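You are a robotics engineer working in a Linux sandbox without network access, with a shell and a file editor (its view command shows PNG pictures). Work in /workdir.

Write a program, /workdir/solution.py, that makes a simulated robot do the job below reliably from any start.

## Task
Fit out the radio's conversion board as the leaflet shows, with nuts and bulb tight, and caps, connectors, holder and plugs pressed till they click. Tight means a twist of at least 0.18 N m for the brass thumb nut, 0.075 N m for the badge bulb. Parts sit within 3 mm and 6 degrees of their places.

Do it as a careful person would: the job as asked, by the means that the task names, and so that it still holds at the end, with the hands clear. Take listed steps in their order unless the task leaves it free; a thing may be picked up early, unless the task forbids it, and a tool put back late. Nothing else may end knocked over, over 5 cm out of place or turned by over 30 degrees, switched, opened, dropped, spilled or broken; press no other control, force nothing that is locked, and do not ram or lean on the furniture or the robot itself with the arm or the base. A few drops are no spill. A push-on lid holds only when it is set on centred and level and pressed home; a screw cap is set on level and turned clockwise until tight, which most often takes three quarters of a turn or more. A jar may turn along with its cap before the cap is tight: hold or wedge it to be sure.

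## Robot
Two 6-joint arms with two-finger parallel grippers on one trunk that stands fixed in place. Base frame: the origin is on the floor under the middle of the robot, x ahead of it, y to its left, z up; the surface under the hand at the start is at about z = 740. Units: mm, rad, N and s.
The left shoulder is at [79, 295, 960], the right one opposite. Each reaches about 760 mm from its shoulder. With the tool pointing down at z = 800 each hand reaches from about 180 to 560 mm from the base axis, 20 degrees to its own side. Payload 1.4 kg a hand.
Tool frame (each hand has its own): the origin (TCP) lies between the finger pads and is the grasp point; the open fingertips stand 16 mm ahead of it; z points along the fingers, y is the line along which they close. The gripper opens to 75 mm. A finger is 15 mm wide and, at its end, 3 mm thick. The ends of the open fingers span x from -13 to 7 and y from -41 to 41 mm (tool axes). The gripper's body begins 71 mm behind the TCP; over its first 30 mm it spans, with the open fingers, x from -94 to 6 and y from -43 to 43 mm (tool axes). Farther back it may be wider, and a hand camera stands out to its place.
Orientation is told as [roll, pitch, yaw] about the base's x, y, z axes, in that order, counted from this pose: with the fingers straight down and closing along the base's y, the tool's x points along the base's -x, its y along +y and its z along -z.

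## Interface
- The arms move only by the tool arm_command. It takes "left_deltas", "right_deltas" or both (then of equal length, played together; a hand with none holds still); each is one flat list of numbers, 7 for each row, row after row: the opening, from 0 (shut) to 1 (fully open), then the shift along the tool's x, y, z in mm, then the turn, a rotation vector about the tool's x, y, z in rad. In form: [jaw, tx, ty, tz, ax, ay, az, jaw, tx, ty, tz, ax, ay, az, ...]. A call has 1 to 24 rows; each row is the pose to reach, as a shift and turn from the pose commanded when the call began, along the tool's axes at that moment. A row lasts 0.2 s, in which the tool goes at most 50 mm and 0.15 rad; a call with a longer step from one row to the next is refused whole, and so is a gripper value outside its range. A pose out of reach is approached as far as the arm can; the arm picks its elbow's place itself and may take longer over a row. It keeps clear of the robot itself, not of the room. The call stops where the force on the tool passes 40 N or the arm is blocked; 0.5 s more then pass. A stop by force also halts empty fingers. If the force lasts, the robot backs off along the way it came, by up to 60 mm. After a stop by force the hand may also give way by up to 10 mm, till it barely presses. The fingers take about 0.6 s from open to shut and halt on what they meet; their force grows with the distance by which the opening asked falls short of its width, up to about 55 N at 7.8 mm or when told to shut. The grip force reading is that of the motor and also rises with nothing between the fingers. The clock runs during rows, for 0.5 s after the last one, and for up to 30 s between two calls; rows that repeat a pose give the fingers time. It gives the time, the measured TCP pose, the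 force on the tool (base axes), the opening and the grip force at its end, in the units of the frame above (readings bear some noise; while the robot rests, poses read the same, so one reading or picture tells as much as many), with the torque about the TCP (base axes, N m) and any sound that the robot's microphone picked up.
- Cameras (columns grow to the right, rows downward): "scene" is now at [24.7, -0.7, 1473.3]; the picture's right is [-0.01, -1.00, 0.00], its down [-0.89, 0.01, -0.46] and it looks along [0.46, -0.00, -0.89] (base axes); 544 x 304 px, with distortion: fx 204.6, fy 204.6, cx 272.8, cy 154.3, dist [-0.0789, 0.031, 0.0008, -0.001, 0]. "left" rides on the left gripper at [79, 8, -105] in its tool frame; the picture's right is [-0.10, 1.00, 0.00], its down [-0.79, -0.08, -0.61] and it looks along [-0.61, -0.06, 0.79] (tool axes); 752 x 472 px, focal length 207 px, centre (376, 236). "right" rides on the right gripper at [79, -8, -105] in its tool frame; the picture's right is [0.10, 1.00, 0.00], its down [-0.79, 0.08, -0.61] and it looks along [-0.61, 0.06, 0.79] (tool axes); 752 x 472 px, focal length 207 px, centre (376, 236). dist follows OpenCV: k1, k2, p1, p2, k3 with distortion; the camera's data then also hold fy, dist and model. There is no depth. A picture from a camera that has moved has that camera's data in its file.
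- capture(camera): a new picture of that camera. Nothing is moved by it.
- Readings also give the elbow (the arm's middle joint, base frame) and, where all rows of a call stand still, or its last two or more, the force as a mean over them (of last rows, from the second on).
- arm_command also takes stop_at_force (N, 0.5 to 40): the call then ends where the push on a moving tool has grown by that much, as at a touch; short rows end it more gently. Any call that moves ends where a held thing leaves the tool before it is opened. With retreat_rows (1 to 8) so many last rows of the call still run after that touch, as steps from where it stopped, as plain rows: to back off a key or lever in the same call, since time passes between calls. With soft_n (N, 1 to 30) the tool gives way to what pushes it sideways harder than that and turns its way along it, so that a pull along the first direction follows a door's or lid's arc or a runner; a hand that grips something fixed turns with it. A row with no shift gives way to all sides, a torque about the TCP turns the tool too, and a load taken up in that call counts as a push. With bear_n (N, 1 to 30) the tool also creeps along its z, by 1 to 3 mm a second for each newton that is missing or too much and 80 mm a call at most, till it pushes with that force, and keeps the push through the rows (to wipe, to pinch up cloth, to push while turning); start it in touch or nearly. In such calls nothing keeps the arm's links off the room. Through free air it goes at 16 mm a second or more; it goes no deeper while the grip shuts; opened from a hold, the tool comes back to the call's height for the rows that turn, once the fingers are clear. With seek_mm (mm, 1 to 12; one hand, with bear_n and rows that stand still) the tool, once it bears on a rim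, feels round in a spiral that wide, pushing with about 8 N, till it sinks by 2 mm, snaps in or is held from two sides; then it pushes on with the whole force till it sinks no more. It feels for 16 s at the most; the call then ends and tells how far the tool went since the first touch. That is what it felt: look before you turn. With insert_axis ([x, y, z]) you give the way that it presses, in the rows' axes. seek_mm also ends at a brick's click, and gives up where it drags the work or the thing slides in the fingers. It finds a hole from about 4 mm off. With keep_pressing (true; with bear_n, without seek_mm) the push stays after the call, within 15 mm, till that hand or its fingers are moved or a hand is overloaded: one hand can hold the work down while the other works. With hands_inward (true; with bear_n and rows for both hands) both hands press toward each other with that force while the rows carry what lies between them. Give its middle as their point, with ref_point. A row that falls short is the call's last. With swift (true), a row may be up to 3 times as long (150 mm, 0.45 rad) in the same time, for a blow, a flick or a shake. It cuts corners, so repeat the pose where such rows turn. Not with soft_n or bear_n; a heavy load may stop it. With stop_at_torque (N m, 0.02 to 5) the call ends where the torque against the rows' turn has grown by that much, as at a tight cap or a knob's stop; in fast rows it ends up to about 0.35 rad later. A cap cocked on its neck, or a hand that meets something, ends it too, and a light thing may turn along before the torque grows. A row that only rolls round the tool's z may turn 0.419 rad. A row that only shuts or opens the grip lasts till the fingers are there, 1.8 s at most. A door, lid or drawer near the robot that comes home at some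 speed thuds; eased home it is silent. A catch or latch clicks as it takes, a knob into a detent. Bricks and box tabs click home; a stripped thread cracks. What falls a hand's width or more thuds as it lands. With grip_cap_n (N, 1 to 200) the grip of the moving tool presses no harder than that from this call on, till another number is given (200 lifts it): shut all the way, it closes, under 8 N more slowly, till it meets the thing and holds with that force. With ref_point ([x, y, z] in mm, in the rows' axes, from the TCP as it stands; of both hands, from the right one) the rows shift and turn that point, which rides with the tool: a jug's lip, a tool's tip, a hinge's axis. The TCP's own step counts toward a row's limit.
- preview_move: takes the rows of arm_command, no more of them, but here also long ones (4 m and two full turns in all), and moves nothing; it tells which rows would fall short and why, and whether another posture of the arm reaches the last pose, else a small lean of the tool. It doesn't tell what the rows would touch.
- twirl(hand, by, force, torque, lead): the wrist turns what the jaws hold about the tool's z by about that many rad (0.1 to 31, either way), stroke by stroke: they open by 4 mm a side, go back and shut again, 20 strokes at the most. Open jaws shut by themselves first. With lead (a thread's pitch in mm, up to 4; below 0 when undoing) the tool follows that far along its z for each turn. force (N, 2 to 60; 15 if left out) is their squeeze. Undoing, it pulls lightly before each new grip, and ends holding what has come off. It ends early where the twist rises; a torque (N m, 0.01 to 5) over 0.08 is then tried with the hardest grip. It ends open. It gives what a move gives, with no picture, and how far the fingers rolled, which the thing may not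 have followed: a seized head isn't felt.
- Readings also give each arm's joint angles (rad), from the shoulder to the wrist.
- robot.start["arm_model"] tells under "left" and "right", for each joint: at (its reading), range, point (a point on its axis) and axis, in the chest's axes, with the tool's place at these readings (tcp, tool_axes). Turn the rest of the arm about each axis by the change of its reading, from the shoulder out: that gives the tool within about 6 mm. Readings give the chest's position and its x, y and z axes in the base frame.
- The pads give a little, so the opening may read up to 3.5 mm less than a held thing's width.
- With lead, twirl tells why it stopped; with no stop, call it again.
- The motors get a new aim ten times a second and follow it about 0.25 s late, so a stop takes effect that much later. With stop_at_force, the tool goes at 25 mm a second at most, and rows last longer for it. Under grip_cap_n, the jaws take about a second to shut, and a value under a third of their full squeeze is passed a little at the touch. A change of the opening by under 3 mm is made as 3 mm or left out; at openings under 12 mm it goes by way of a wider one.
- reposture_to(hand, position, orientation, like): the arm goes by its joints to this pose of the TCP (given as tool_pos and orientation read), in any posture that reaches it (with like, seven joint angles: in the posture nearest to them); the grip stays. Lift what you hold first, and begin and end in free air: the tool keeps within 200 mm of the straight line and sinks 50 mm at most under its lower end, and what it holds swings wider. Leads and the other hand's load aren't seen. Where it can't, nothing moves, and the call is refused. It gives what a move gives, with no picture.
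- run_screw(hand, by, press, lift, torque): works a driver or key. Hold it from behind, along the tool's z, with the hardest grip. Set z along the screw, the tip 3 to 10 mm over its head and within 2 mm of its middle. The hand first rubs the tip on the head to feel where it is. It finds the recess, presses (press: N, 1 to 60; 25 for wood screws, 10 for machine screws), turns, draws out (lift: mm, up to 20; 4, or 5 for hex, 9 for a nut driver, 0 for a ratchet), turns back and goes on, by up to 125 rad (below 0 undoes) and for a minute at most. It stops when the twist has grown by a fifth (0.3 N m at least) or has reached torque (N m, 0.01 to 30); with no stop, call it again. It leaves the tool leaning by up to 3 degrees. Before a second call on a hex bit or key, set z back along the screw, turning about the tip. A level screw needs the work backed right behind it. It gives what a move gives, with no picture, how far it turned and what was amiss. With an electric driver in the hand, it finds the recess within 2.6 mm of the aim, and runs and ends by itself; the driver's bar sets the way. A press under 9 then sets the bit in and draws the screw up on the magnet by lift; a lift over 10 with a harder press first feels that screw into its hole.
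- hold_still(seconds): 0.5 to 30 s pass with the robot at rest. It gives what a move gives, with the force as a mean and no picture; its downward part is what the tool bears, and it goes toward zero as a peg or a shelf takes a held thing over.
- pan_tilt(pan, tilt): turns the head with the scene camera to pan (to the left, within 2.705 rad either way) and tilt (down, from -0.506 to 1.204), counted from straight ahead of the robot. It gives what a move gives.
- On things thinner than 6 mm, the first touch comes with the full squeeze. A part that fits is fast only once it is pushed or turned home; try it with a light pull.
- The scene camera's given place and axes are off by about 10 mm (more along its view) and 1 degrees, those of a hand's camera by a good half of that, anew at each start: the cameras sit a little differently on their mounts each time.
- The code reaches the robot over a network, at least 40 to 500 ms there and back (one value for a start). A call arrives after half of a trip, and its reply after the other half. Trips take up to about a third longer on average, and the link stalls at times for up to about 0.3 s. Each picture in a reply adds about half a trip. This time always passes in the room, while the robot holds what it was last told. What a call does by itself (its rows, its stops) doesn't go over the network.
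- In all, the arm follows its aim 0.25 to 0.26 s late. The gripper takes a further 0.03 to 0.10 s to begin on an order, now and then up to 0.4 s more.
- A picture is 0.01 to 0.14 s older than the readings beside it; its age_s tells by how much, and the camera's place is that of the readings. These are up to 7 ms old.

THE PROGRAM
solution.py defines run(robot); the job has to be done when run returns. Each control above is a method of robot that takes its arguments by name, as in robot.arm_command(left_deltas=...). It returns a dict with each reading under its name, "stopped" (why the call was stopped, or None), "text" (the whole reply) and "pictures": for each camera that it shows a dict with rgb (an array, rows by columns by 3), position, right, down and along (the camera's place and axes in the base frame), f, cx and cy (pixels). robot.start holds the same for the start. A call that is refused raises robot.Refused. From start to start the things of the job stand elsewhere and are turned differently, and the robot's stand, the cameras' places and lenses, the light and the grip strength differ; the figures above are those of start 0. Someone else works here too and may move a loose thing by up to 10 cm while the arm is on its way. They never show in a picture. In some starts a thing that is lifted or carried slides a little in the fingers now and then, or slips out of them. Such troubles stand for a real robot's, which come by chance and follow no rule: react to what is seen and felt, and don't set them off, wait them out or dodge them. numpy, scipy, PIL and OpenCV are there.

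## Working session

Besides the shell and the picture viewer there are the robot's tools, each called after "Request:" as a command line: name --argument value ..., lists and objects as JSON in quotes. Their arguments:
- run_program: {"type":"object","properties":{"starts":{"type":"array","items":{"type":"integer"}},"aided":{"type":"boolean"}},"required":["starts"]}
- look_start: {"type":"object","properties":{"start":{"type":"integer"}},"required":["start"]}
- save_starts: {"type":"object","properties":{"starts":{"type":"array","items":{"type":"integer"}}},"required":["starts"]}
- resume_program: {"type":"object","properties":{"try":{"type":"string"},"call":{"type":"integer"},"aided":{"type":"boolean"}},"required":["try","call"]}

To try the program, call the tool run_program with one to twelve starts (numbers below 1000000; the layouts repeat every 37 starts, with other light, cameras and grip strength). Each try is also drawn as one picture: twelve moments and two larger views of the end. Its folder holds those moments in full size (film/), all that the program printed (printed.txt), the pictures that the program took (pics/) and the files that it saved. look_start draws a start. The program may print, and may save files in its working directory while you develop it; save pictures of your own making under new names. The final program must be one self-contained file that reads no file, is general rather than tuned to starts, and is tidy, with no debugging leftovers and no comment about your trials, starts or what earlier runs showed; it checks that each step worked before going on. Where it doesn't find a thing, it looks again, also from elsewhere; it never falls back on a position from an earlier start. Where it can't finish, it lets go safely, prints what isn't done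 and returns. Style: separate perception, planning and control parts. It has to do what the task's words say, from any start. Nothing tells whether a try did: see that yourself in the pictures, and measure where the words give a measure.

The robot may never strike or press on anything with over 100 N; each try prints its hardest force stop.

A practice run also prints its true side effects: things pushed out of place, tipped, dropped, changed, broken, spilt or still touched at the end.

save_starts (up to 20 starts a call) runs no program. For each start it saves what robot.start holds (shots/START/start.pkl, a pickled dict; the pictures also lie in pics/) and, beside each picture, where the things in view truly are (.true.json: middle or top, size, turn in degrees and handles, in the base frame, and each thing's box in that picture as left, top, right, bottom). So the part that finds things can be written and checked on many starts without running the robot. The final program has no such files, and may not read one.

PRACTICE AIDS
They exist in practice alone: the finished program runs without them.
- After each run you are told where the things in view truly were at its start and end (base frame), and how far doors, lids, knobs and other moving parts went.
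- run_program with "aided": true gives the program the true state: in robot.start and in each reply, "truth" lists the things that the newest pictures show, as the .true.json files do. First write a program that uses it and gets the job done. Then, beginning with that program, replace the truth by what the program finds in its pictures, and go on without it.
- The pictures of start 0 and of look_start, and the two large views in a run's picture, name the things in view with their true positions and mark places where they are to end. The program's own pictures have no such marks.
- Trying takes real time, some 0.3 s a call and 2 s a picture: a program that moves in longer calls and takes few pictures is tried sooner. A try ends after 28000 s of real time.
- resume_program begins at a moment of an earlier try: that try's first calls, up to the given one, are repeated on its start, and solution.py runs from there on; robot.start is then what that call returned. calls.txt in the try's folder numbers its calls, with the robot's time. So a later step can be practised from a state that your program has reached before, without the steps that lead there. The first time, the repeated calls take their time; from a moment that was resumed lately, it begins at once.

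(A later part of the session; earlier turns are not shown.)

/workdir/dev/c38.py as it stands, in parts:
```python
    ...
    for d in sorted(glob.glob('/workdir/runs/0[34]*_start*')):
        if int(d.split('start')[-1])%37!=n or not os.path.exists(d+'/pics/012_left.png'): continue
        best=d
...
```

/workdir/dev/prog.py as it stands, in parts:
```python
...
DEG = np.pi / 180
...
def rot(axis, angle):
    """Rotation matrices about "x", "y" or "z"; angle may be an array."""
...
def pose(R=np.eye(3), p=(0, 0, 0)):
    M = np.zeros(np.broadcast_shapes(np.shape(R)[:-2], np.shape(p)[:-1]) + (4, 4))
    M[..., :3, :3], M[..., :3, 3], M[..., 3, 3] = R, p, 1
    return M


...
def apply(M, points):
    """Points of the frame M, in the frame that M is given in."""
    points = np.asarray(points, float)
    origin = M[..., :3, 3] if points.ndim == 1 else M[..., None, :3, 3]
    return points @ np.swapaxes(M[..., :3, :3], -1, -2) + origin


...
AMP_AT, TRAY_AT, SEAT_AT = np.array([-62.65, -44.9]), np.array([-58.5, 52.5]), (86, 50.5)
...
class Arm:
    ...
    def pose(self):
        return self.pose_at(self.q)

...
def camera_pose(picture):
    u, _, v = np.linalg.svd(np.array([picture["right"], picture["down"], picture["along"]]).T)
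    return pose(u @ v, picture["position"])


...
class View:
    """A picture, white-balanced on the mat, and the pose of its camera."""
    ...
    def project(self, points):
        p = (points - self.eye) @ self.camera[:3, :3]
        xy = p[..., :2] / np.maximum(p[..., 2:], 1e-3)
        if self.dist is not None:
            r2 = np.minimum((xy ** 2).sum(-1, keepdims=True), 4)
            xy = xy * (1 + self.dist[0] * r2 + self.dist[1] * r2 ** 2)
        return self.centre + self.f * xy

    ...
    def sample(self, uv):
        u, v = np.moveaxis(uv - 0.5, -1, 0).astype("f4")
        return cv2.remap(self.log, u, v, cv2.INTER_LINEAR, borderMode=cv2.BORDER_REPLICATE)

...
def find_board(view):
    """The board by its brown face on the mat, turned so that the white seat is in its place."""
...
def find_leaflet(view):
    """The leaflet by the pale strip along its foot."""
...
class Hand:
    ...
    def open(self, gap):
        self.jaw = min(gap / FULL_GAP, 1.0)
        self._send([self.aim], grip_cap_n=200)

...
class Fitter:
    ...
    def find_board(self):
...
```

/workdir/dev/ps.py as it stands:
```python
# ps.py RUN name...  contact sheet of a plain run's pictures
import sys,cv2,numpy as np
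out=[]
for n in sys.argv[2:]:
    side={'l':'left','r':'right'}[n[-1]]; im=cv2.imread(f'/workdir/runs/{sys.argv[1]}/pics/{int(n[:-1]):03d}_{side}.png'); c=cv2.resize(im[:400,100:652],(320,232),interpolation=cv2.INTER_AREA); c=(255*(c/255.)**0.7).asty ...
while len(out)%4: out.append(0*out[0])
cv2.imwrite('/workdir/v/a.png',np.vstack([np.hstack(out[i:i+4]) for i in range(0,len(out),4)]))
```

Request:
run_program --starts '[307,308,309,310,312,313,314,315,316,317,318,319]'

```text
start 307: the program ran to its end; ended at 1934 s after 1109 calls; force stops 0; side effects: none; picture: runs/067_start307/film.png
truly, at the start (base frame, mm): conversion board middle [522.0, 127.0, 778.0], turned -91.0 degrees; red amplifier module middle [608.0, -196.0, 751.0], turned -34.0 degrees; white spacer middle [500.0, -33.0, 747.0], turned -67.0 degrees; white spacer middle [444.0, -200.0, 747.0], turned -8.0 degrees; white spacer middle [663.0, -7.0, 747.0], turned 44.0 degrees; white spacer middle [601.0, -87.0, 747.0], turned -30.0 degrees; black power supply middle [650.0, 382.0, 756.0], turned -86.0 degrees; wooden clamp bar middle [497.0, 359.0, 746.0], turned -59.0 degrees; black post cap middle [346.0, -165.0, 746.0], turned -101.0 degrees; black post cap middle [434.0, -30.0, 746.0], turned -44.0 degrees; black post cap middle [475.0, -74.0, 746.0], turned -13.0 degrees; green terminal block middle [368.0, -122.0, 746.0], turned 77.0 degrees; green terminal block middle [374.0, 202.0, 746.0], turned -71.0 degrees; brass thumb nut middle [373.0, 155.0, 747.0], turned 131.0 degrees; brass thumb nut middle [417.0, 376.0, 747.0], turned 110.0 degrees; green lever connector middle [363.0, 399.0, 747.0], turned -143.0 degrees
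truly, at the end (base frame, mm): conversion board middle [522.0, 128.0, 778.0], turned -91.0 degrees; red amplifier module middle [480.0, 191.0, 780.0], turned -91.0 degrees; white spacer middle [447.0, 143.0, 762.0], turned 36.0 degrees; white spacer middle [511.0, 142.0, 762.0], turned 43.0 degrees; black power supply middle [575.0, 190.0, 771.0], turned -91.0 degrees; wooden clamp bar middle [575.0, 185.0, 793.0], turned -92.0 degrees; black post cap middle [447.0, 143.0, 778.0], turned -119.0 degrees; black post cap middle [513.0, 239.0, 778.0], turned 105.0 degrees; black post cap middle [449.0, 241.0, 778.0], turned 180.0 degrees; black post cap middle [511.0, 141.0, 778.0], turned -78.0 degrees; green terminal block middle [453.0, 173.0, 782.0], turned 88.0 degrees; green terminal block middle [453.0, 209.0, 782.0], turned -91.0 degrees; brass thumb nut middle [542.0, 185.0, 806.0], turned -139.0 degrees; brass thumb nut middle [610.0, 184.0, 806.0], turned 86.0 degrees; green lever connector middle [468.0, 29.0, 762.0], turned -92.0 degrees; green lever connector middle [469.0, 85.0, 762.0], turned 88.0 degrees
The board is fitted out.

start 308: the program ran to its end; ended at 1670 s after 1030 calls; force stops 0; side effects: none; picture: runs/067_start308/film.png
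truly, at the start (base frame, mm): conversion board middle [375.0, -20.0, 778.0], turned -90.0 degrees; red amplifier module middle [437.0, -291.0, 751.0], turned 112.0 degrees; white spacer middle [223.0, -235.0, 747.0], turned -135.0 degrees; white spacer middle [199.0, -419.0, 747.0], turned 37.0 degrees; white spacer middle [516.0, -217.0, 747.0], turned -143.0 degrees; white spacer middle [592.0, -268.0, 747.0], turned 110.0 degrees; black power supply middle [396.0, 237.0, 756.0], turned -96.0 degrees; wooden clamp bar middle [288.0, 253.0, 746.0], turned 178.0 degrees; black post cap middle [316.0, -214.0, 746.0], turned 88.0 degrees; black post cap middle [507.0, 47.0, 746.0], turned 1.0 degrees; black post cap middle [257.0, -448.0, 746.0], turned -108.0 degrees; black post cap middle [291.0, -317.0, 746.0], turned -56.0 degrees; green terminal block middle [510.0, -93.0, 746.0], turned -160.0 degrees; green terminal block middle [203.0, 21.0, 746.0], turned 117.0 degrees; brass thumb nut middle [192.0, 71.0, 747.0], turned 176.0 degrees; brass thumb nut middle [217.0, 340.0, 747.0], turned 91.0 degrees
truly, at the end (base frame, mm): conversion board middle [377.0, -18.0, 778.0], turned -91.0 degrees; red amplifier module middle [334.0, 46.0, 780.0], turned -91.0 degrees; white spacer middle [367.0, 94.0, 762.0], turned -113.0 degrees; black power supply middle [430.0, 44.0, 771.0], turned -92.0 degrees; wooden clamp bar middle [431.0, 38.0, 793.0], turned -91.0 degrees; black post cap middle [367.0, 94.0, 778.0], turned 0.0 degrees; green terminal block middle [307.0, 64.0, 782.0], turned -91.0 degrees; green terminal block middle [307.0, 28.0, 782.0], turned -91.0 degrees; brass thumb nut middle [397.0, 40.0, 806.0], turned 141.0 degrees; brass thumb nut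 middle [465.0, 39.0, 806.0], turned -149.0 degrees; green lever connector middle [324.0, -117.0, 762.0], turned 89.0 degrees; green lever connector middle [325.0, -61.0, 762.0], turned 89.0 degrees; badge lamp holder middle [426.0, -105.0, 779.0], turned 83.0 degrees; badge bulb middle [426.0, -105.0, 810.0], turned -67.0 degrees; supply plug middle [335.0, 88.0, 794.0], turned -161.0 degrees; green test lead middle [294.0, -608.0, 743.0]
The board is fitted out.

start 309: the program ran to its end; ended at 1839 s after 985 calls; force stops 0; side effects: none; picture: runs/067_start309/film.png
truly, at the start (base frame, mm): conversion board middle [498.0, -21.0, 778.0], turned -91.0 degrees; red amplifier module middle [618.0, -337.0, 751.0], turned 38.0 degrees; white spacer middle [412.0, -323.0, 747.0], turned 127.0 degrees; white spacer middle [485.0, -188.0, 747.0], turned 56.0 degrees; white spacer middle [393.0, -357.0, 747.0], turned 22.0 degrees; white spacer middle [352.0, -254.0, 747.0], turned -163.0 degrees; black power supply middle [547.0, 252.0, 756.0], turned 45.0 degrees; wooden clamp bar middle [372.0, 311.0, 746.0], turned 150.0 degrees; black post cap middle [407.0, -180.0, 746.0], turned -62.0 degrees; black post cap middle [535.0, -214.0, 746.0], turned 177.0 degrees; black post cap middle [319.0, -235.0, 746.0], turned -138.0 degrees; black post cap middle [347.0, -193.0, 746.0], turned 143.0 degrees; green terminal block middle [394.0, -244.0, 746.0], turned -81.0 degrees; green terminal block middle [456.0, -296.0, 746.0], turned -154.0 degrees; brass thumb nut middle [438.0, 255.0, 747.0], turned 76.0 degrees; brass thumb nut middle [278.0, 108.0, 747.0], turned -29.0 degrees
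truly, at the end (base frame, mm): conversion board middle [497.0, -20.0, 778.0], turned -91.0 degrees; red amplifier module middle [453.0, 42.0, 780.0], turned -91.0 degrees; white spacer middle [423.0, 92.0, 762.0], turned -160.0 degrees; white spacer middle [486.0, 91.0, 762.0], turned -50.0 degrees; black power supply middle [550.0, 41.0, 771.0], turned -91.0 degrees; wooden clamp bar middle [549.0, 36.0, 793.0], turned 89.0 degrees; black post cap middle [487.0, 91.0, 778.0], turned 68.0 degrees; black post cap middle [423.0, 92.0, 778.0], turned -109.0 degrees; green terminal block middle [427.0, 61.0, 782.0], turned -89.0 degrees; green terminal block middle [426.0, 25.0, 782.0], turned 89.0 degrees; brass thumb nut middle [516.0, 37.0, 806.0], turned -168.0 degrees; brass thumb nut middle [584.0, 36.0, 806.0], turned 75.0 degrees; green lever connector middle [443.0, -119.0, 762.0], turned -91.0 degrees; green lever connector middle [444.0, -64.0, 762.0], turned 89.0 degrees; badge lamp holder middle [545.0, -107.0, 779.0], turned -171.0 degrees; badge bulb middle [546.0, -107.0, 810.0], turned 59.0 degrees
The board is fitted out.

start 310: the program ran to its end; ended at 2280 s after 1193 calls; force stops 0; side effects: none; picture: runs/067_start310/film.png
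truly, at the start (base frame, mm): conversion board middle [578.0, 92.0, 778.0], turned -89.0 degrees; red amplifier module middle [592.0, -213.0, 751.0], turned 68.0 degrees; white spacer middle [438.0, 42.0, 747.0], turned 38.0 degrees; white spacer middle [558.0, -69.0, 747.0], turned -13.0 degrees; white spacer middle [390.0, 91.0, 747.0], turned 79.0 degrees; white spacer middle [355.0, -79.0, 747.0], turned 83.0 degrees; black power supply middle [628.0, 320.0, 756.0], turned -87.0 degrees; wooden clamp bar middle [483.0, 289.0, 746.0], turned -26.0 degrees; black post cap middle [429.0, -289.0, 746.0], turned -75.0 degrees; black post cap middle [369.0, -231.0, 746.0], turned -14.0 degrees; black post cap middle [466.0, -113.0, 746.0], turned -152.0 degrees; black post cap middle [525.0, -88.0, 746.0], turned -4.0 degrees; green terminal block middle [422.0, -130.0, 746.0], turned -165.0 degrees; green terminal block middle [424.0, 132.0, 746.0], turned -53.0 degrees; brass thumb nut middle [398.0, 227.0, 747.0], turned -1.0 degrees; brass thumb nut middle [423.0, 451.0, 747.0], turned 78.0 degrees
truly, at the end (base frame, mm): conversion board middle [579.0, 93.0, 778.0], turned -89.0 degrees; red amplifier module middle [533.0, 154.0, 780.0], turned -89.0 degrees; black power supply middle [630.0, 156.0, 771.0], turned -89.0 degrees; wooden clamp bar middle [630.0, 152.0, 793.0], turned -88.0 degrees; green terminal block middle [506.0, 172.0, 782.0], turned 92.0 degrees; brass thumb nut middle [664.0, 152.0, 806.0], turned -47.0 degrees; brass thumb nut middle [596.0, 151.0, 806.0], turned 77.0 degrees; green lever connector middle [529.0, -8.0, 762.0], turned 91.0 degrees; green lever connector middle [528.0, 48.0, 762.0], turned 91.0 degrees; badge lamp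 holder middle [631.0, 8.0, 778.0], turned 85.0 degrees; badge bulb middle [631.0, 8.0, 810.0], turned 86.0 degrees; brown test lead middle [375.0, -508.0, 743.0]; brown test plug middle [358.0, -594.0, 746.0], turned 0.0 degrees; brown test plug middle [392.0, -594.0, 746.0], turned 0.0 degrees; green test lead middle [444.0, -508.0, 743.0]; green test plug middle [427.0, -594.0, 746.0], turned 0.0 degrees
The board is fitted out.

start 312: the program ran to its end; ended at 1917 s after 1154 calls; force stops 0; side effects: none; picture: runs/067_start312/film.png
truly, at the start (base frame, mm): conversion board middle [525.0, -70.0, 778.0], turned -90.0 degrees; red amplifier module middle [486.0, -484.0, 751.0], turned -27.0 degrees; white spacer middle [380.0, -242.0, 747.0], turned -42.0 degrees; white spacer middle [526.0, -341.0, 747.0], turned -81.0 degrees; black power supply middle [660.0, 270.0, 756.0], turned 112.0 degrees; wooden clamp bar middle [338.0, 90.0, 746.0], turned 165.0 degrees; black post cap middle [349.0, -275.0, 746.0], turned -30.0 degrees; black post cap middle [481.0, -399.0, 746.0], turned -162.0 degrees; black post cap middle [669.0, -339.0, 746.0], turned -111.0 degrees; black post cap middle [579.0, -403.0, 746.0], turned -152.0 degrees; green terminal block middle [495.0, -263.0, 746.0], turned -44.0 degrees; green terminal block middle [423.0, -224.0, 746.0], turned -77.0 degrees; brass thumb nut middle [373.0, 333.0, 747.0], turned 61.0 degrees; brass thumb nut middle [346.0, -23.0, 747.0], turned -142.0 degrees; green lever connector middle [363.0, 178.0, 747.0], turned 144.0 degrees; green lever connector middle [428.0, 146.0, 747.0], turned -159.0 degrees
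truly, at the end (base frame, mm): conversion board middle [510.0, -24.0, 778.0], turned -73.0 degrees; red amplifier module middle [450.0, 24.0, 780.0], turned -73.0 degrees; white spacer middle [468.0, 79.0, 762.0], turned -30.0 degrees; white spacer middle [406.0, 61.0, 762.0], turned -141.0 degrees; white spacer middle [434.0, -32.0, 762.0], turned 176.0 degrees; black power supply middle [542.0, 51.0, 771.0], turned -74.0 degrees; wooden clamp bar middle [544.0, 47.0, 793.0], turned 106.0 degrees; black post cap middle [495.0, -15.0, 778.0], turned -72.0 degrees; black post cap middle [406.0, 61.0, 778.0], turned 164.0 degrees; black post cap middle [467.0, 79.0, 778.0], turned -136.0 degrees; black post cap middle [434.0, -33.0, 778.0], turned -69.0 degrees; green terminal block middle [430.0, -1.0, 782.0], turned -72.0 degrees; green terminal block middle [419.0, 33.0, 782.0], turned -74.0 degrees; brass thumb nut middle [511.0, 37.0, 806.0], turned 91.0 degrees; brass thumb nut middle [576.0, 56.0, 806.0], turned -126.0 degrees; green lever connector middle [489.0, -134.0, 762.0], turned 107.0 degrees
The board is fitted out.

start 313: the program ran to its end; ended at 1921 s after 1160 calls; force stops 0; side effects: none; picture: runs/067_start313/film.png
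truly, at the start (base frame, mm): conversion board middle [593.0, 141.0, 778.0], turned -91.0 degrees; red amplifier module middle [619.0, -119.0, 751.0], turned -84.0 degrees; white spacer middle [577.0, -32.0, 747.0], turned 9.0 degrees; white spacer middle [449.0, 182.0, 747.0], turned 145.0 degrees; white spacer middle [450.0, -15.0, 747.0], turned -88.0 degrees; white spacer middle [420.0, -59.0, 747.0], turned 116.0 degrees; black power supply middle [688.0, 350.0, 756.0], turned -153.0 degrees; wooden clamp bar middle [564.0, 343.0, 746.0], turned 56.0 degrees; black post cap middle [529.0, -266.0, 746.0], turned 7.0 degrees; black post cap middle [719.0, -173.0, 746.0], turned 2.0 degrees; black post cap middle [382.0, -37.0, 746.0], turned 149.0 degrees; black post cap middle [488.0, -137.0, 746.0], turned -90.0 degrees; green terminal block middle [446.0, -203.0, 746.0], turned 33.0 degrees; green terminal block middle [412.0, -97.0, 746.0], turned -96.0 degrees; brass thumb nut middle [507.0, 420.0, 747.0], turned 157.0 degrees; brass thumb nut middle [421.0, 459.0, 747.0], turned -161.0 degrees
truly, at the end (base frame, mm): conversion board middle [592.0, 142.0, 778.0], turned -91.0 degrees; red amplifier module middle [549.0, 206.0, 780.0], turned -91.0 degrees; white spacer middle [580.0, 156.0, 762.0], turned 7.0 degrees; black power supply middle [645.0, 203.0, 771.0], turned -92.0 degrees; wooden clamp bar middle [645.0, 199.0, 793.0], turned 89.0 degrees; black post cap middle [582.0, 253.0, 778.0], turned -140.0 degrees; black post cap middle [580.0, 155.0, 778.0], turned -135.0 degrees; green terminal block middle [521.0, 188.0, 782.0], turned -91.0 degrees; green terminal block middle [522.0, 224.0, 782.0], turned -92.0 degrees; brass thumb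 nut middle [679.0, 198.0, 806.0], turned 139.0 degrees; brass thumb nut middle [611.0, 200.0, 806.0], turned 83.0 degrees; green lever connector middle [538.0, 99.0, 762.0], turned 89.0 degrees; green lever connector middle [537.0, 43.0, 762.0], turned 89.0 degrees; badge lamp holder middle [640.0, 55.0, 779.0], turned -174.0 degrees; badge bulb middle [640.0, 55.0, 810.0], turned 81.0 degrees; supply plug middle [550.0, 248.0, 794.0], turned 173.0 degrees
The board is fitted out.

start 314: the program ran to its end; ended at 2129 s after 1261 calls; force stops 1, the hardest at 41 N; side effects: none; picture: runs/067_start314/film.png
truly, at the start (base frame, mm): conversion board middle [490.0, -130.0, 778.0], turned -93.0 degrees; red amplifier module middle [528.0, -392.0, 751.0], turned -68.0 degrees; white spacer middle [285.0, -392.0, 747.0], turned 144.0 degrees; white spacer middle [320.0, -291.0, 747.0], turned -96.0 degrees; white spacer middle [458.0, -303.0, 747.0], turned 27.0 degrees; white spacer middle [617.0, -126.0, 747.0], turned -133.0 degrees; black power supply middle [413.0, 237.0, 756.0], turned 102.0 degrees; wooden clamp bar middle [514.0, 85.0, 746.0], turned 131.0 degrees; black post cap middle [339.0, -54.0, 746.0], turned 31.0 degrees; black post cap middle [575.0, -524.0, 746.0], turned 167.0 degrees; black post cap middle [286.0, -302.0, 746.0], turned -40.0 degrees; green terminal block middle [352.0, 60.0, 746.0], turned 19.0 degrees; green terminal block middle [320.0, -7.0, 746.0], turned -60.0 degrees; brass thumb nut middle [364.0, 107.0, 747.0], turned -103.0 degrees; brass thumb nut middle [425.0, 50.0, 747.0], turned -27.0 degrees; green lever connector middle [355.0, -97.0, 747.0], turned -85.0 degrees
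truly, at the end (base frame, mm): conversion board middle [490.0, -128.0, 778.0], turned -93.0 degrees; red amplifier module middle [448.0, -65.0, 780.0], turned -93.0 degrees; white spacer middle [414.0, -112.0, 762.0], turned -159.0 degrees; white spacer middle [478.0, -115.0, 762.0], turned 58.0 degrees; black power supply middle [545.0, -68.0, 771.0], turned -93.0 degrees; wooden clamp bar middle [545.0, -72.0, 793.0], turned -93.0 degrees; black post cap middle [415.0, -111.0, 778.0], turned -92.0 degrees; black post cap middle [479.0, -115.0, 778.0], turned 162.0 degrees; green terminal block middle [421.0, -81.0, 782.0], turned 88.0 degrees; green terminal block middle [422.0, -45.0, 782.0], turned -93.0 degrees; brass thumb nut middle [579.0, -74.0, 806.0], turned -138.0 degrees; brass thumb nut middle [511.0, -71.0, 806.0], turned 4.0 degrees; green lever connector middle [355.0, -97.0, 747.0], turned -85.0 degrees; green lever connector middle [303.0, 82.0, 747.0], turned 143.0 degrees; badge lamp holder middle [296.0, -472.0, 753.0], turned 25.0 degrees; badge bulb middle [405.0, -337.0, 750.0], turned 107.0 degrees
Stopped: no plug is to be found.
Not done: plug, lever connector, lever connector, lamp holder, bulb.

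start 315: the program ran to its end; ended at 1897 s after 1208 calls; force stops 0; side effects: none; picture: runs/067_start315/film.png
truly, at the start (base frame, mm): conversion board middle [525.0, 80.0, 778.0], turned -90.0 degrees; red amplifier module middle [428.0, -338.0, 751.0], turned 127.0 degrees; white spacer middle [532.0, -207.0, 747.0], turned -110.0 degrees; white spacer middle [515.0, -164.0, 747.0], turned 37.0 degrees; white spacer middle [464.0, -153.0, 747.0], turned 163.0 degrees; white spacer middle [528.0, -124.0, 747.0], turned -107.0 degrees; black power supply middle [633.0, 309.0, 756.0], turned -89.0 degrees; wooden clamp bar middle [382.0, 235.0, 746.0], turned -162.0 degrees; black post cap middle [470.0, -79.0, 746.0], turned 96.0 degrees; black post cap middle [608.0, -247.0, 746.0], turned -76.0 degrees; green terminal block middle [657.0, -3.0, 746.0], turned -86.0 degrees; green terminal block middle [492.0, -233.0, 746.0], turned 74.0 degrees; brass thumb nut middle [384.0, 436.0, 747.0], turned -112.0 degrees; brass thumb nut middle [428.0, 340.0, 747.0], turned 116.0 degrees; green lever connector middle [382.0, 123.0, 747.0], turned 2.0 degrees; green lever connector middle [485.0, 266.0, 747.0], turned 37.0 degrees
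truly, at the end (base frame, mm): conversion board middle [525.0, 80.0, 778.0], turned -90.0 degrees; red amplifier module middle [482.0, 142.0, 780.0], turned -90.0 degrees; black power supply middle [578.0, 143.0, 771.0], turned -91.0 degrees; wooden clamp bar middle [578.0, 138.0, 793.0], turned -90.0 degrees; green terminal block middle [455.0, 160.0, 782.0], turned -90.0 degrees; green terminal block middle [455.0, 124.0, 782.0], turned -90.0 degrees; brass thumb nut middle [544.0, 138.0, 806.0], turned 79.0 degrees; brass thumb nut middle [612.0, 137.0, 806.0], turned 71.0 degrees; green lever connector middle [473.0, 36.0, 762.0], turned 90.0 degrees; green lever connector middle [472.0, -20.0, 762.0], turned 89.0 degrees; badge lamp holder middle [574.0, -6.0, 779.0], turned 22.0 degrees; badge bulb middle [575.0, -6.0, 810.0], turned 142.0 degrees; supply plug middle [482.0, 184.0, 794.0], turned -179.0 degrees; brown test lead middle [375.0, -508.0, 743.0]; brown test plug middle [358.0, -594.0, 746.0], turned 0.0 degrees; brown test plug middle [392.0, -594.0, 746.0], turned 0.0 degrees
The board is fitted out.

start 316: the program ran to its end; ended at 664 s after 344 calls; force stops 0; side effects: none; picture: runs/067_start316/film.png
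truly, at the start (base frame, mm): conversion board middle [572.0, 77.0, 778.0], turned -88.0 degrees; red amplifier module middle [605.0, -141.0, 751.0], turned -18.0 degrees; white spacer middle [509.0, -91.0, 747.0], turned -44.0 degrees; white spacer middle [379.0, -176.0, 747.0], turned -41.0 degrees; black power supply middle [651.0, 293.0, 756.0], turned -105.0 degrees; wooden clamp bar middle [416.0, 425.0, 746.0], turned -127.0 degrees; black post cap middle [487.0, -129.0, 746.0], turned -121.0 degrees; black post cap middle [427.0, -84.0, 746.0], turned 134.0 degrees; black post cap middle [537.0, -249.0, 746.0], turned -13.0 degrees; black post cap middle [495.0, -300.0, 746.0], turned -30.0 degrees; green terminal block middle [436.0, -278.0, 746.0], turned 46.0 degrees; green terminal block middle [475.0, -183.0, 746.0], turned -136.0 degrees; brass thumb nut middle [376.0, 328.0, 747.0], turned 31.0 degrees; brass thumb nut middle [567.0, 304.0, 747.0], turned 58.0 degrees; green lever connector middle [411.0, 169.0, 747.0], turned 38.0 degrees; green lever connector middle [513.0, 292.0, 747.0], turned -25.0 degrees
truly, at the end (base frame, mm): conversion board middle [572.0, 77.0, 778.0], turned -88.0 degrees; red amplifier module middle [605.0, -141.0, 751.0], turned -18.0 degrees; white spacer middle [486.0, -244.0, 747.0], turned 12.0 degrees; white spacer middle [405.0, -205.0, 747.0], turned 38.0 degrees; black power supply middle [651.0, 293.0, 756.0], turned -105.0 degrees; wooden clamp bar middle [416.0, 425.0, 746.0], turned -127.0 degrees; black post cap middle [487.0, -129.0, 746.0], turned -121.0 degrees; black post cap middle [427.0, -84.0, 746.0], turned 134.0 degrees; black post cap middle [537.0, -249.0, 746.0], turned -13.0 degrees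; black post cap middle [495.0, -300.0, 746.0], turned -30.0 degrees; green terminal block middle [436.0, -278.0, 746.0], turned 46.0 degrees; green terminal block middle [475.0, -183.0, 746.0], turned -136.0 degrees; brass thumb nut middle [376.0, 328.0, 747.0], turned 31.0 degrees; brass thumb nut middle [567.0, 304.0, 747.0], turned 58.0 degrees; green lever connector middle [411.0, 169.0, 747.0], turned 38.0 degrees; green lever connector middle [513.0, 292.0, 747.0], turned -25.0 degrees
Stopped: the board is not where it was.
Not done: spacer, spacer, spacer, spacer, amplifier, cap, cap, cap, cap, terminal block, terminal block, power supply, clamp bar, thumb nut, thumb nut, plug, lever connector, lever connector, lamp holder, bulb.

start 317: the program ran to its end; ended at 1799 s after 1148 calls; force stops 0; side effects: none; picture: runs/067_start317/film.png
truly, at the start (base frame, mm): conversion board middle [548.0, 110.0, 778.0], turned -96.0 degrees; red amplifier module middle [643.0, -151.0, 751.0], turned -84.0 degrees; white spacer middle [491.0, -212.0, 747.0], turned -117.0 degrees; white spacer middle [443.0, -176.0, 747.0], turned 56.0 degrees; white spacer middle [336.0, -259.0, 747.0], turned 118.0 degrees; black power supply middle [623.0, 317.0, 756.0], turned 174.0 degrees; wooden clamp bar middle [415.0, 367.0, 746.0], turned -63.0 degrees; black post cap middle [354.0, -156.0, 746.0], turned -180.0 degrees; black post cap middle [523.0, -309.0, 746.0], turned 126.0 degrees; black post cap middle [554.0, -215.0, 746.0], turned 19.0 degrees; black post cap middle [417.0, -129.0, 746.0], turned -159.0 degrees; green terminal block middle [494.0, -102.0, 746.0], turned -171.0 degrees; green terminal block middle [590.0, -360.0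, 746.0], turned -174.0 degrees; brass thumb nut middle [456.0, 432.0, 747.0], turned -140.0 degrees; brass thumb nut middle [367.0, 257.0, 747.0], turned 128.0 degrees; green lever connector middle [327.0, 386.0, 747.0], turned 0.0 degrees
truly, at the end (base frame, mm): conversion board middle [549.0, 118.0, 778.0], turned -96.0 degrees; red amplifier module middle [512.0, 184.0, 780.0], turned -96.0 degrees; white spacer middle [539.0, 132.0, 762.0], turned 72.0 degrees; white spacer middle [475.0, 138.0, 762.0], turned -127.0 degrees; black power supply middle [607.0, 174.0, 771.0], turned -97.0 degrees; wooden clamp bar middle [607.0, 169.0, 793.0], turned -96.0 degrees; black post cap middle [539.0, 132.0, 778.0], turned 75.0 degrees; black post cap middle [549.0, 229.0, 778.0], turned -26.0 degrees; green terminal block middle [484.0, 169.0, 782.0], turned 84.0 degrees; green terminal block middle [487.0, 204.0, 782.0], turned -97.0 degrees; brass thumb nut middle [574.0, 174.0, 806.0], turned 105.0 degrees; brass thumb nut middle [641.0, 166.0, 806.0], turned 74.0 degrees; green lever connector middle [487.0, 24.0, 762.0], turned 84.0 degrees; green lever connector middle [493.0, 80.0, 762.0], turned 84.0 degrees; badge lamp holder middle [590.0, 27.0, 779.0], turned 107.0 degrees; badge bulb middle [591.0, 27.0, 810.0], turned 137.0 degrees
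The board is fitted out.

start 318: the program ran to its end; ended at 1881 s after 1175 calls; force stops 0; side effects: none; picture: runs/067_start318/film.png
truly, at the start (base frame, mm): conversion board middle [525.0, 130.0, 778.0], turned -90.0 degrees; red amplifier module middle [441.0, -279.0, 751.0], turned 141.0 degrees; white spacer middle [588.0, -199.0, 747.0], turned -8.0 degrees; white spacer middle [582.0, -78.0, 747.0], turned -54.0 degrees; white spacer middle [384.0, -15.0, 747.0], turned -54.0 degrees; white spacer middle [635.0, -186.0, 747.0], turned -137.0 degrees; black power supply middle [620.0, 383.0, 756.0], turned -89.0 degrees; wooden clamp bar middle [424.0, 537.0, 746.0], turned 29.0 degrees; black post cap middle [649.0, 103.0, 746.0], turned 88.0 degrees; black post cap middle [649.0, 35.0, 746.0], turned 99.0 degrees; black post cap middle [563.0, -36.0, 746.0], turned 47.0 degrees; black post cap middle [431.0, -157.0, 746.0], turned -158.0 degrees; green terminal block middle [553.0, -202.0, 746.0], turned -166.0 degrees; green terminal block middle [479.0, -56.0, 746.0], turned -82.0 degrees; brass thumb nut middle [366.0, 301.0, 747.0], turned -122.0 degrees; brass thumb nut middle [446.0, 329.0, 747.0], turned -92.0 degrees
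truly, at the end (base frame, mm): conversion board middle [526.0, 130.0, 778.0], turned -91.0 degrees; red amplifier module middle [483.0, 192.0, 780.0], turned -90.0 degrees; white spacer middle [450.0, 144.0, 762.0], turned 37.0 degrees; white spacer middle [514.0, 143.0, 762.0], turned -53.0 degrees; black power supply middle [579.0, 192.0, 771.0], turned -91.0 degrees; wooden clamp bar middle [579.0, 188.0, 793.0], turned -91.0 degrees; black post cap middle [515.0, 241.0, 778.0], turned -90.0 degrees; black post cap middle [514.0, 143.0, 778.0], turned -39.0 degrees; black post cap middle [450.0, 143.0, 778.0], turned -62.0 degrees; green terminal block middle [456.0, 174.0, 782.0], turned 90.0 degrees; green terminal block middle [456.0, 210.0, 782.0], turned -90.0 degrees; brass thumb nut middle [613.0, 187.0, 806.0], turned 2.0 degrees; brass thumb nut middle [545.0, 188.0, 806.0], turned -27.0 degrees; green lever connector middle [473.0, 30.0, 762.0], turned -91.0 degrees; green lever connector middle [474.0, 86.0, 762.0], turned -91.0 degrees; badge lamp holder middle [576.0, 43.0, 779.0], turned -154.0 degrees
The board is fitted out.

start 319: the program ran to its end; ended at 2060 s after 1012 calls; force stops 0; side effects: none; picture: runs/067_start319/film.png
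truly, at the start (base frame, mm): conversion board middle [525.0, 30.0, 778.0], turned -90.0 degrees; red amplifier module middle [647.0, -306.0, 751.0], turned 168.0 degrees; white spacer middle [351.0, 70.0, 747.0], turned -33.0 degrees; white spacer middle [383.0, -175.0, 747.0], turned -145.0 degrees; white spacer middle [370.0, -114.0, 747.0], turned 144.0 degrees; white spacer middle [411.0, -218.0, 747.0], turned -131.0 degrees; black power supply middle [623.0, 271.0, 756.0], turned -62.0 degrees; wooden clamp bar middle [464.0, 387.0, 746.0], turned 139.0 degrees; black post cap middle [462.0, -184.0, 746.0], turned -144.0 degrees; black post cap middle [519.0, -351.0, 746.0], turned -26.0 degrees; black post cap middle [529.0, -255.0, 746.0], turned 111.0 degrees; black post cap middle [548.0, -211.0, 746.0], turned -118.0 degrees; green terminal block middle [427.0, -324.0, 746.0], turned -62.0 degrees; green terminal block middle [398.0, -264.0, 746.0], turned 165.0 degrees; brass thumb nut middle [307.0, 185.0, 747.0], turned -152.0 degrees; brass thumb nut middle [343.0, 343.0, 747.0], turned 55.0 degrees
truly, at the end (base frame, mm): conversion board middle [526.0, 31.0, 778.0], turned -90.0 degrees; red amplifier module middle [482.0, 93.0, 780.0], turned -90.0 degrees; white spacer middle [449.0, 141.0, 762.0], turned -101.0 degrees; white spacer middle [450.0, 44.0, 762.0], turned 49.0 degrees; black power supply middle [578.0, 93.0, 771.0], turned -90.0 degrees; wooden clamp bar middle [578.0, 89.0, 793.0], turned 90.0 degrees; black post cap middle [450.0, 44.0, 778.0], turned 178.0 degrees; black post cap middle [450.0, 142.0, 778.0], turned -103.0 degrees; black post cap middle [514.0, 44.0, 778.0], turned -18.0 degrees; green terminal block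 middle [455.0, 75.0, 782.0], turned -90.0 degrees; green terminal block middle [455.0, 111.0, 782.0], turned 90.0 degrees; brass thumb nut middle [612.0, 88.0, 806.0], turned -77.0 degrees; brass thumb nut middle [544.0, 89.0, 806.0], turned 154.0 degrees; green lever connector middle [473.0, -69.0, 762.0], turned 89.0 degrees; green lever connector middle [474.0, -13.0, 762.0], turned -89.0 degrees; badge lamp holder middle [576.0, -55.0, 779.0], turned -120.0 degrees
The board is fitted out.
```

```bash
cd /workdir; ls runs/067_start316/pics | grep png | tr '\n' ' ' | sed 's/_left.png/l/g; s/_right.png/r/g'; echo; ls runs/067_start316/pics | head -4
```

```text
000l 000r 000_scene.png 005_scene.png 007l 010l 013l 016l 019l 021l 024l 028_scene.png 030l 034r 038l 042_scene.png 044l 047l 050l 054r 057r 059r 062r 064r 067r 071l 074_scene.png 076r 079r 083l 086_scene.png 088r 090r 093r 096r 100r 103r 105r 109r 114r 119r 123l 126_scene.png 128l 131l 139l 141l 145l 150l 156r 159l 163_scene.png 165r 167r 171l 174_scene.png 176r 179r 181r 187r 192l 194l 197_scene.png 199r 202r 206r 208r 212r 217r 221r 225l 228_scene.png 231l 234l 237l 239l 243l 248l 253r 257l 260_scene.png 262l 265l 268l 270l 273l 279l 284r 287l 291_scene.png 293l 296l 300l 302l 306l 312l 318r 321l 325_scene.png 327r 330r 334r 336r 339r 344r 349r 352l 355_scene.png 357l 360l 363l 366l 370l 376l 380l 382l 385_scene.png 
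000_left.json
000_left.png
000_right.json
000_right.png
```

View /workdir/runs/067_start316/film.png

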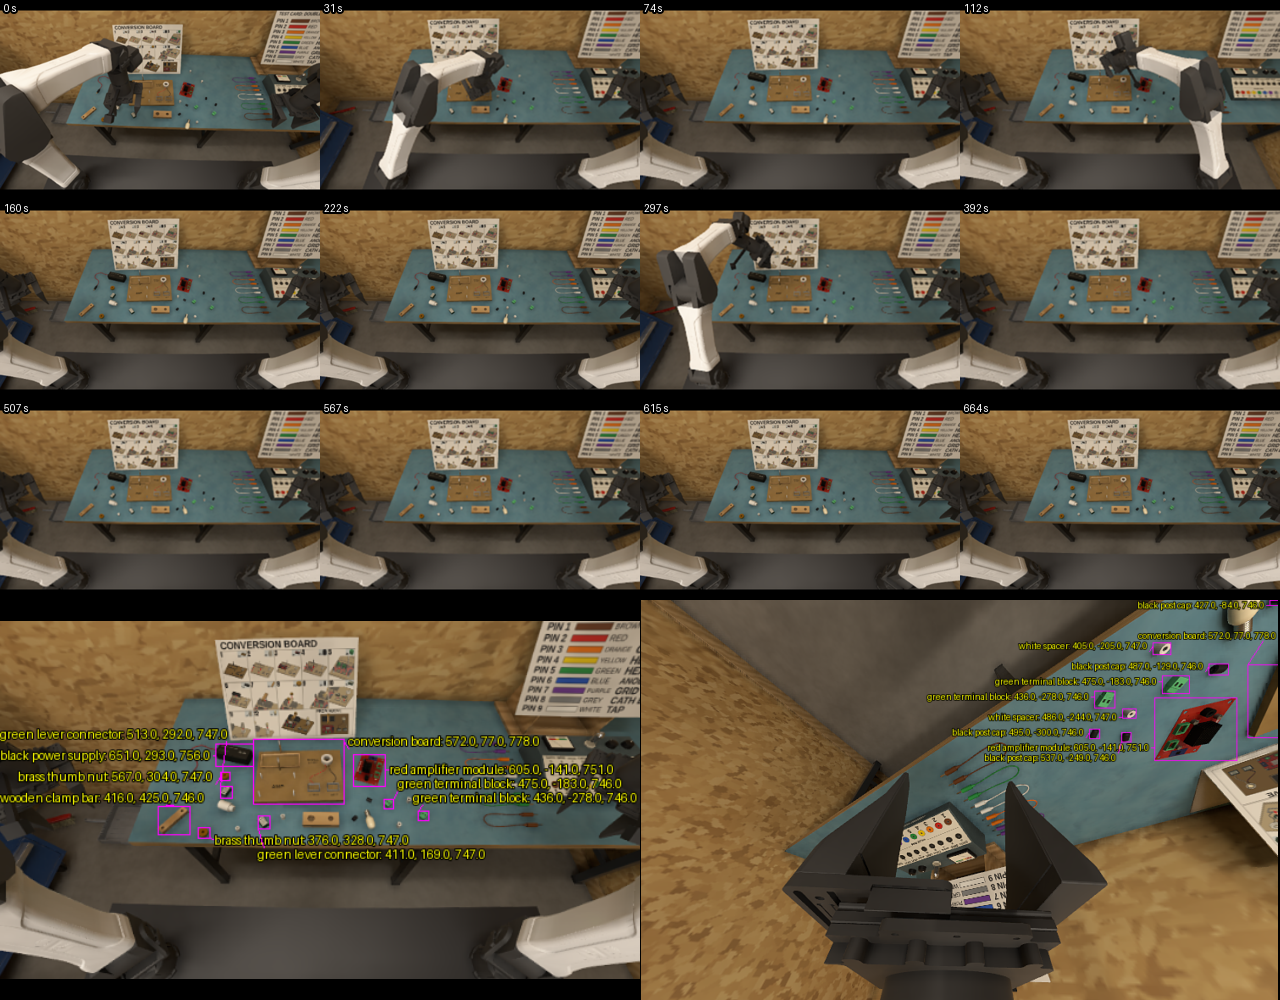

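```bash
cd /workdir && grep -n "def find_board" -B45 -A50 src/d_vision.py; cat runs/067_start316/pics/005_scene.json; sed -n 1,60p src/d_vision.py
```

```text
218-    xy = np.stack(np.meshgrid(np.arange(120, 900, cell), np.arange(-520, 560, cell), indexing="ij"), -1)
219-    uv = view.project(np.dstack([xy, np.full(xy.shape[:2], z)]))
220-    return view.sample(uv) * view.shows(uv, 0)[..., None], xy
221-
222-
223-def find_outline(view, z, evidence, template, yaws):
224-    """The level pose at which template(x, y) agrees best with evidence(red, green, blue)."""
225-    plan, xy = plan_view(view, z)
226-    field = np.pad(evidence(*np.moveaxis(plan, -1, 0)).astype("f4"), 60)
227-    cells = np.stack(np.meshgrid(*[np.arange(-60, 61) * 4.0] * 2, indexing="ij"), -1)
228-    best = -np.inf, None
229-    for R in rot("z", yaws):
230-        pattern = template(*np.moveaxis(cells @ R[:2, :2], -1, 0)).astype("f4")
231-        score = cv2.matchTemplate(field, pattern / abs(pattern).sum(), cv2.TM_CCORR)
232-        at = np.unravel_index(score.argmax(), score.shape)
233-        if score[at] > best[0]:
234-            best = score[at], pose(R, (*xy[at], TABLE))
235-    return best
236-
237-
238-def brown(r, g, b):
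239-    """1 for the colour of the board, -1 for that of the mat."""
240-    return 1.0 * ((r - g > 0.12) & (r - g < 0.5) & (g - b > 0.25)) - (g - r > 0.08)
241-
242-
243-def rough_move(view, M, spread):
244-    """Of the twists within `spread`, the one after which the rim of a board at M runs best
245-    between brown and mat. Each round draws from the best of the round before."""
246-    ticks, ones = np.linspace(-0.9, 0.9, 12), np.ones(12)
247-    rim = np.vstack([np.c_[ticks, ones], np.c_[ticks, -ones], np.c_[ones, ticks], np.c_[-ones, ticks]])
248-    points = np.array([[np.c_[rim * (BOARD.high[:2] + way * by), np.full(len(rim), 10)] for by in (12, 22, 40)]
249-                       for way in (-1, 1)]) - BOARD.middle
250-    evidence = np.pad(brown(*np.moveaxis(view.log, -1, 0)), 1)
251-    dice, mean, scatter = np.random.default_rng(0), np.zeros(6), 2.5 * spread
252-    for draws in (4000, 1000, 1000, 1000, 1000):
253-        moves = dice.multivariate_normal(mean, scatter, draws)
254-        moved = pose(Rotation.from_rotvec(moves[:, 3:]).as_matrix() @ M[:3, :3], moves[:, :3] + apply(M, BOARD.middle))
255-        u, v = np.clip(view.project(apply(moved, points.reshape(-1, 3))) + 1, 0, view.size + 1).astype(int).T
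256-        inner, outer = evidence[v, u].reshape(2, -1, draws)
257-        score = ((inner > 0) & (outer < 0)).mean(0) - 0.5 * (inner < 0).mean(0)
258-        best = moves[np.argsort(0.003 * (moves @ inv(spread) * moves).sum(1) - score)[:30]]
259-        mean, scatter = best[:10].mean(0), np.cov(best.T) + 0.003 * spread
260-    return mean
261-
262-
263:def find_board(view):
264-    """The board by its brown face on the mat, turned so that the white seat is in its place."""
265-    def face(x, y):
266-        beyond = np.maximum(abs(x) - 130, abs(y) - 95)
267-        return 1.0 * (beyond < 0) - 2.0 * ((beyond > 0) & (beyond < 20))
268-
269-    score, M = find_outline(view, TABLE + BOARD_TOP, brown, face, np.arange(0, 180, 3) * DEG)
270-    around = np.mgrid[-20:21:4, -20:21:4, 27:28].reshape(3, -1).T + (*SEAT_AT, 0)
271-    ways = [M, M @ pose(rot("z", np.pi))]
272-    return score, max(ways, key=lambda W: view.sample(view.project(apply(W, around))[None])[..., 2].mean())
273-
274-
275-def find_leaflet(view):
276-    """The leaflet by the pale strip along its foot."""
277-    def pale(r, g, b):
278-        return 1.0 * ((r > g - 0.03) & (g - b < 0.25) & (b > log_colour(100))) - (g - r > 0.08)
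279-
280-    def foot(x, y):
281-        beyond = np.maximum(-x, abs(y) - 215)
282-        return 1.0 * ((beyond < 0) & (x < 40)) - 1.5 * ((beyond > 0) & (beyond < 20) & (x < 30))
283-
284-    return find_outline(view, TABLE, pale, foot, np.arange(-16, 17, 2) * DEG)
285-
286-
287-def mismatch(log, colour):
288-    """How unlike a colour each pixel is, from 0 to 1; shading counts for little."""
289-    expected = log_colour(colour)
290-    d = log - expected
291-    vivid = np.ptp(expected, axis=-1)
292-    hue = ((d[..., 0] - d[..., 1]) ** 2 + (d[..., 2] - d[..., 1]) ** 2) / (0.13 + 0.3 * vivid) ** 2
293-    light = np.maximum(abs(d.mean(-1) + 0.12) - 0.4, 0) ** 2 / 0.25 ** 2
294-    return np.minimum(hue + light, 1)
295-
296-
297-def unlike_mat(log):
298-    return np.minimum(mismatch(log, MAT), mismatch(log, SHADED_MAT))
299-
300-
301-def silhouette(view, bodies, grow):
302-    """The pixels that the bodies cover, and `grow` more all round."""
303-    mask = np.zeros(view.size[::-1], "u1")
304-    for solids, M in bodies:
305-        for solid in solids:
306-            corners = apply(M, solid.corners)
307-            ahead = (corners - view.eye) @ view.camera[:3, 2]
308-            corners += np.outer(np.maximum(8 - ahead, 0), view.camera[:3, 2])
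309-            if solid.bulky and ahead.max() > 8:
310-                outline = cv2.convexHull((8 * view.project(corners) - 4).astype("i4"))
311-                cv2.fillConvexPoly(mask, outline, 1, shift=3)
312-    return cv2.dilate(mask, np.ones((2 * grow + 1,) * 2, "u1")) > 0
313-
{"position": [32.0, 0.1, 1480.2], "right": [0.0004, -1.0, 0.0], "down": [-0.8406, -0.0004, -0.5416], "along": [0.5416, 0.0002, -0.8406], "f": 242.8, "cx": 272.8, "cy": 154.3, "fy": 242.8, "dist": [-0.0789, 0.031, 0.0008, -0.001, 0], "model": "radial", "age_s": 0.018}# ======================================================================================
# Perception: reading pictures
# ======================================================================================

def log_colour(rgb):
    return np.log(np.asarray(rgb, "f4") + 20)


class View:
    """A picture, white-balanced on the mat, and the pose of its camera."""

    def __init__(self, picture, camera):
        self.camera, self.dist = camera, picture.get("dist")
        self.f = np.array([picture["f"], picture.get("fy", picture["f"])])
        self.centre = np.array([picture["cx"], picture["cy"]])
        rgb = picture["rgb"].astype("f4")
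        self.size = np.array(rgb.shape[1::-1])
        r, g, b = (coarse := rgb[::4, ::4].reshape(-1, 3)).T
        teal = coarse[(g > 1.15 * r) & (b > 1.15 * r) & (abs(b - g) < 0.25 * g) & (g > 45)]
        if len(teal) > 200:
            rgb *= MAT / np.median(teal, axis=0)
        self.log = log_colour(rgb)

    @property
    def eye(self):
        return self.camera[:3, 3]

    def project(self, points):
        p = (points - self.eye) @ self.camera[:3, :3]
        xy = p[..., :2] / np.maximum(p[..., 2:], 1e-3)
        if self.dist is not None:
            r2 = np.minimum((xy ** 2).sum(-1, keepdims=True), 4)
            xy = xy * (1 + self.dist[0] * r2 + self.dist[1] * r2 ** 2)
        return self.centre + self.f * xy

    def rays(self, uv):
        xy = (uv - self.centre) / self.f
        return unit(np.concatenate([xy, np.ones_like(xy[..., :1])], -1) @ self.camera[:3, :3].T)

    def on_level(self, uv, z):
        rays = self.rays(uv)
        return self.eye + rays * (z - self.eye[2]) / np.minimum(rays[..., 2:], -1e-3)

    def shows(self, uv, margin=4):
        return ((uv > margin) & (uv < self.size - margin)).all(-1)

    def sample(self, uv):
        u, v = np.moveaxis(uv - 0.5, -1, 0).astype("f4")
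        return cv2.remap(self.log, u, v, cv2.INTER_LINEAR, borderMode=cv2.BORDER_REPLICATE)

    def pixel_size(self, point):
        return max((point - self.eye) @ self.camera[:3, 2], 20) / self.f[0]


def cast(eye, rays, bodies):
    """Range, colour and index of the body (-1 for the mat) that each ray meets first."""
    depth = np.full(len(rays), np.inf)
    colour, which = np.tile(np.array(MAT, float), (len(rays), 1)), np.full(len(rays), -1)
    for index, (solids, M) in enumerate(bodies):
        origin, local = (eye - M[:3, 3]) @ M[:3, :3], rays @ M[:3, :3]
```

```bash
cd /workdir/dev && cat > fb.py <<'EOF'
import sys,glob,json,cv2,numpy as np
from prog import *
from multiprocessing import Pool
def load(f):
    p=json.load(open(f[:-4]+'.json')); p['rgb']=cv2.imread(f)[...,::-1].copy(); return View(p,camera_pose(p))
def one(f):
    v=load(f); s,M=find_board(v)
    around = np.mgrid[-20:21:4, -20:21:4, 27:28].reshape(3, -1).T + (*SEAT_AT, 0)
    w=[v.sample(v.project(apply(W, around))[None])[..., 2].mean() for W in (M,M@pose(rot('z',np.pi)))]
    return f.split('/')[-3],f.split('/')[-1][:3],round(float(s),2),M[:2,3],round(np.arctan2(M[1,0],M[0,0])/DEG),np.round(w,2),round(float(find_leaflet(v)[0]),2)
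if __name__=='__main__':
    for r in Pool(6).map(one,sorted(glob.glob(sys.argv[1]))): print(*r)
EOF
nproc; python fb.py '../runs/067_start316/pics/*_scene.png' | tail -n +2; python fb.py '../runs/06[47]_*/pics/005_scene.png'; python ps.py 067_start316 7l 10l 13l 16l 19l 21l 24l 30l 34r 38l 44l 47l
```

```text
2
067_start316 005 0.58 [612. 116.] 3 [4.62 4.38] 0.76
067_start316 028 0.58 [612. 116.] 3 [4.63 4.38] 0.76
067_start316 042 0.58 [612. 116.] 3 [4.63 4.39] 0.76
067_start316 074 0.58 [612. 116.] 3 [4.63 4.39] 0.75
067_start316 086 0.58 [612. 116.] 3 [4.63 4.39] 0.75
067_start316 126 0.58 [612. 116.] 3 [4.63 4.39] 0.75
067_start316 163 0.58 [612. 116.] 3 [4.62 4.39] 0.76
067_start316 174 0.58 [612. 116.] 3 [4.63 4.39] 0.76
067_start316 197 0.58 [612. 116.] 3 [4.63 4.39] 0.76
067_start316 228 0.58 [612. 116.] 3 [4.62 4.39] 0.75
067_start316 260 0.58 [612. 116.] 3 [4.63 4.39] 0.76
067_start316 291 0.58 [612. 116.] 3 [4.62 4.39] 0.76
067_start316 325 0.58 [612. 116.] 3 [4.63 4.39] 0.76
067_start316 355 0.58 [612. 116.] 3 [4.62 4.39] 0.76
067_start316 385 0.58 [612. 116.] 3 [4.63 4.39] 0.76
064_start296 005 0.9 [456.  80.] -93 [4.7  4.31] 0.83
064_start297 005 0.89 [556.  44.] -87 [4.67 4.31] 0.79
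064_start298 005 0.83 [504.  92.] -90 [4.74 4.31] 0.73
064_start299 005 0.86 [528.  28.] 93 [4.71 4.25] 0.84
064_start300 005 0.87 [544. 124.] -93 [4.69 4.31] 0.79
064_start301 005 0.9 [464. -24.] -90 [4.75 4.3 ] 0.79
064_start302 005 0.88 [532. 144.] -87 [4.7  4.32] 0.83
064_start303 005 0.85 [496.  40.] -90 [4.69 4.28] 0.71
064_start304 005 0.85 [540.  40.] -93 [4.71 4.28] 0.79
064_start305 005 0.77 [528.  24.] -90 [4.73 4.27] 0.81
064_start306 005 0.86 [524.  44.] -90 [4.68 4.26] 0.81
064_start311 005 0.83 [572. -24.] -87 [4.79 4.3 ] 0.87
067_start307 005 0.88 [504. 116.] -90 [4.71 4.28] 0.76
067_start308 005 0.89 [368. -16.] -90 [4.76 4.35] 0.86
067_start309 005 0.84 [496. -20.] -93 [4.75 4.32] 0.77
067_start310 005 0.76 [572.  92.] -87 [4.72 4.31] 0.57
067_start312 005 0.8 [540. -68.] -90 [4.74 4.28] 0.76
067_start313 005 0.82 [588. 132.] -90 [4.72 4.3 ] 0.84
067_start314 005 0.89 [ 476. -128.] -93 [4.71 4.32] 0.82
067_start315 005 0.85 [520.  56.] -90 [4.72 4.32] 0.75
067_start316 005 0.58 [612. 116.] 3 [4.62 4.38] 0.76
067_start317 005 0.83 [564.  96.] -96 [4.73 4.32] 0.82
067_start318 005 0.84 [528. 136.] -87 [4.72 4.3 ] 0.79
067_start319 005 0.81 [556.  40.] -90 [4.72 4.31] 0.73
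```

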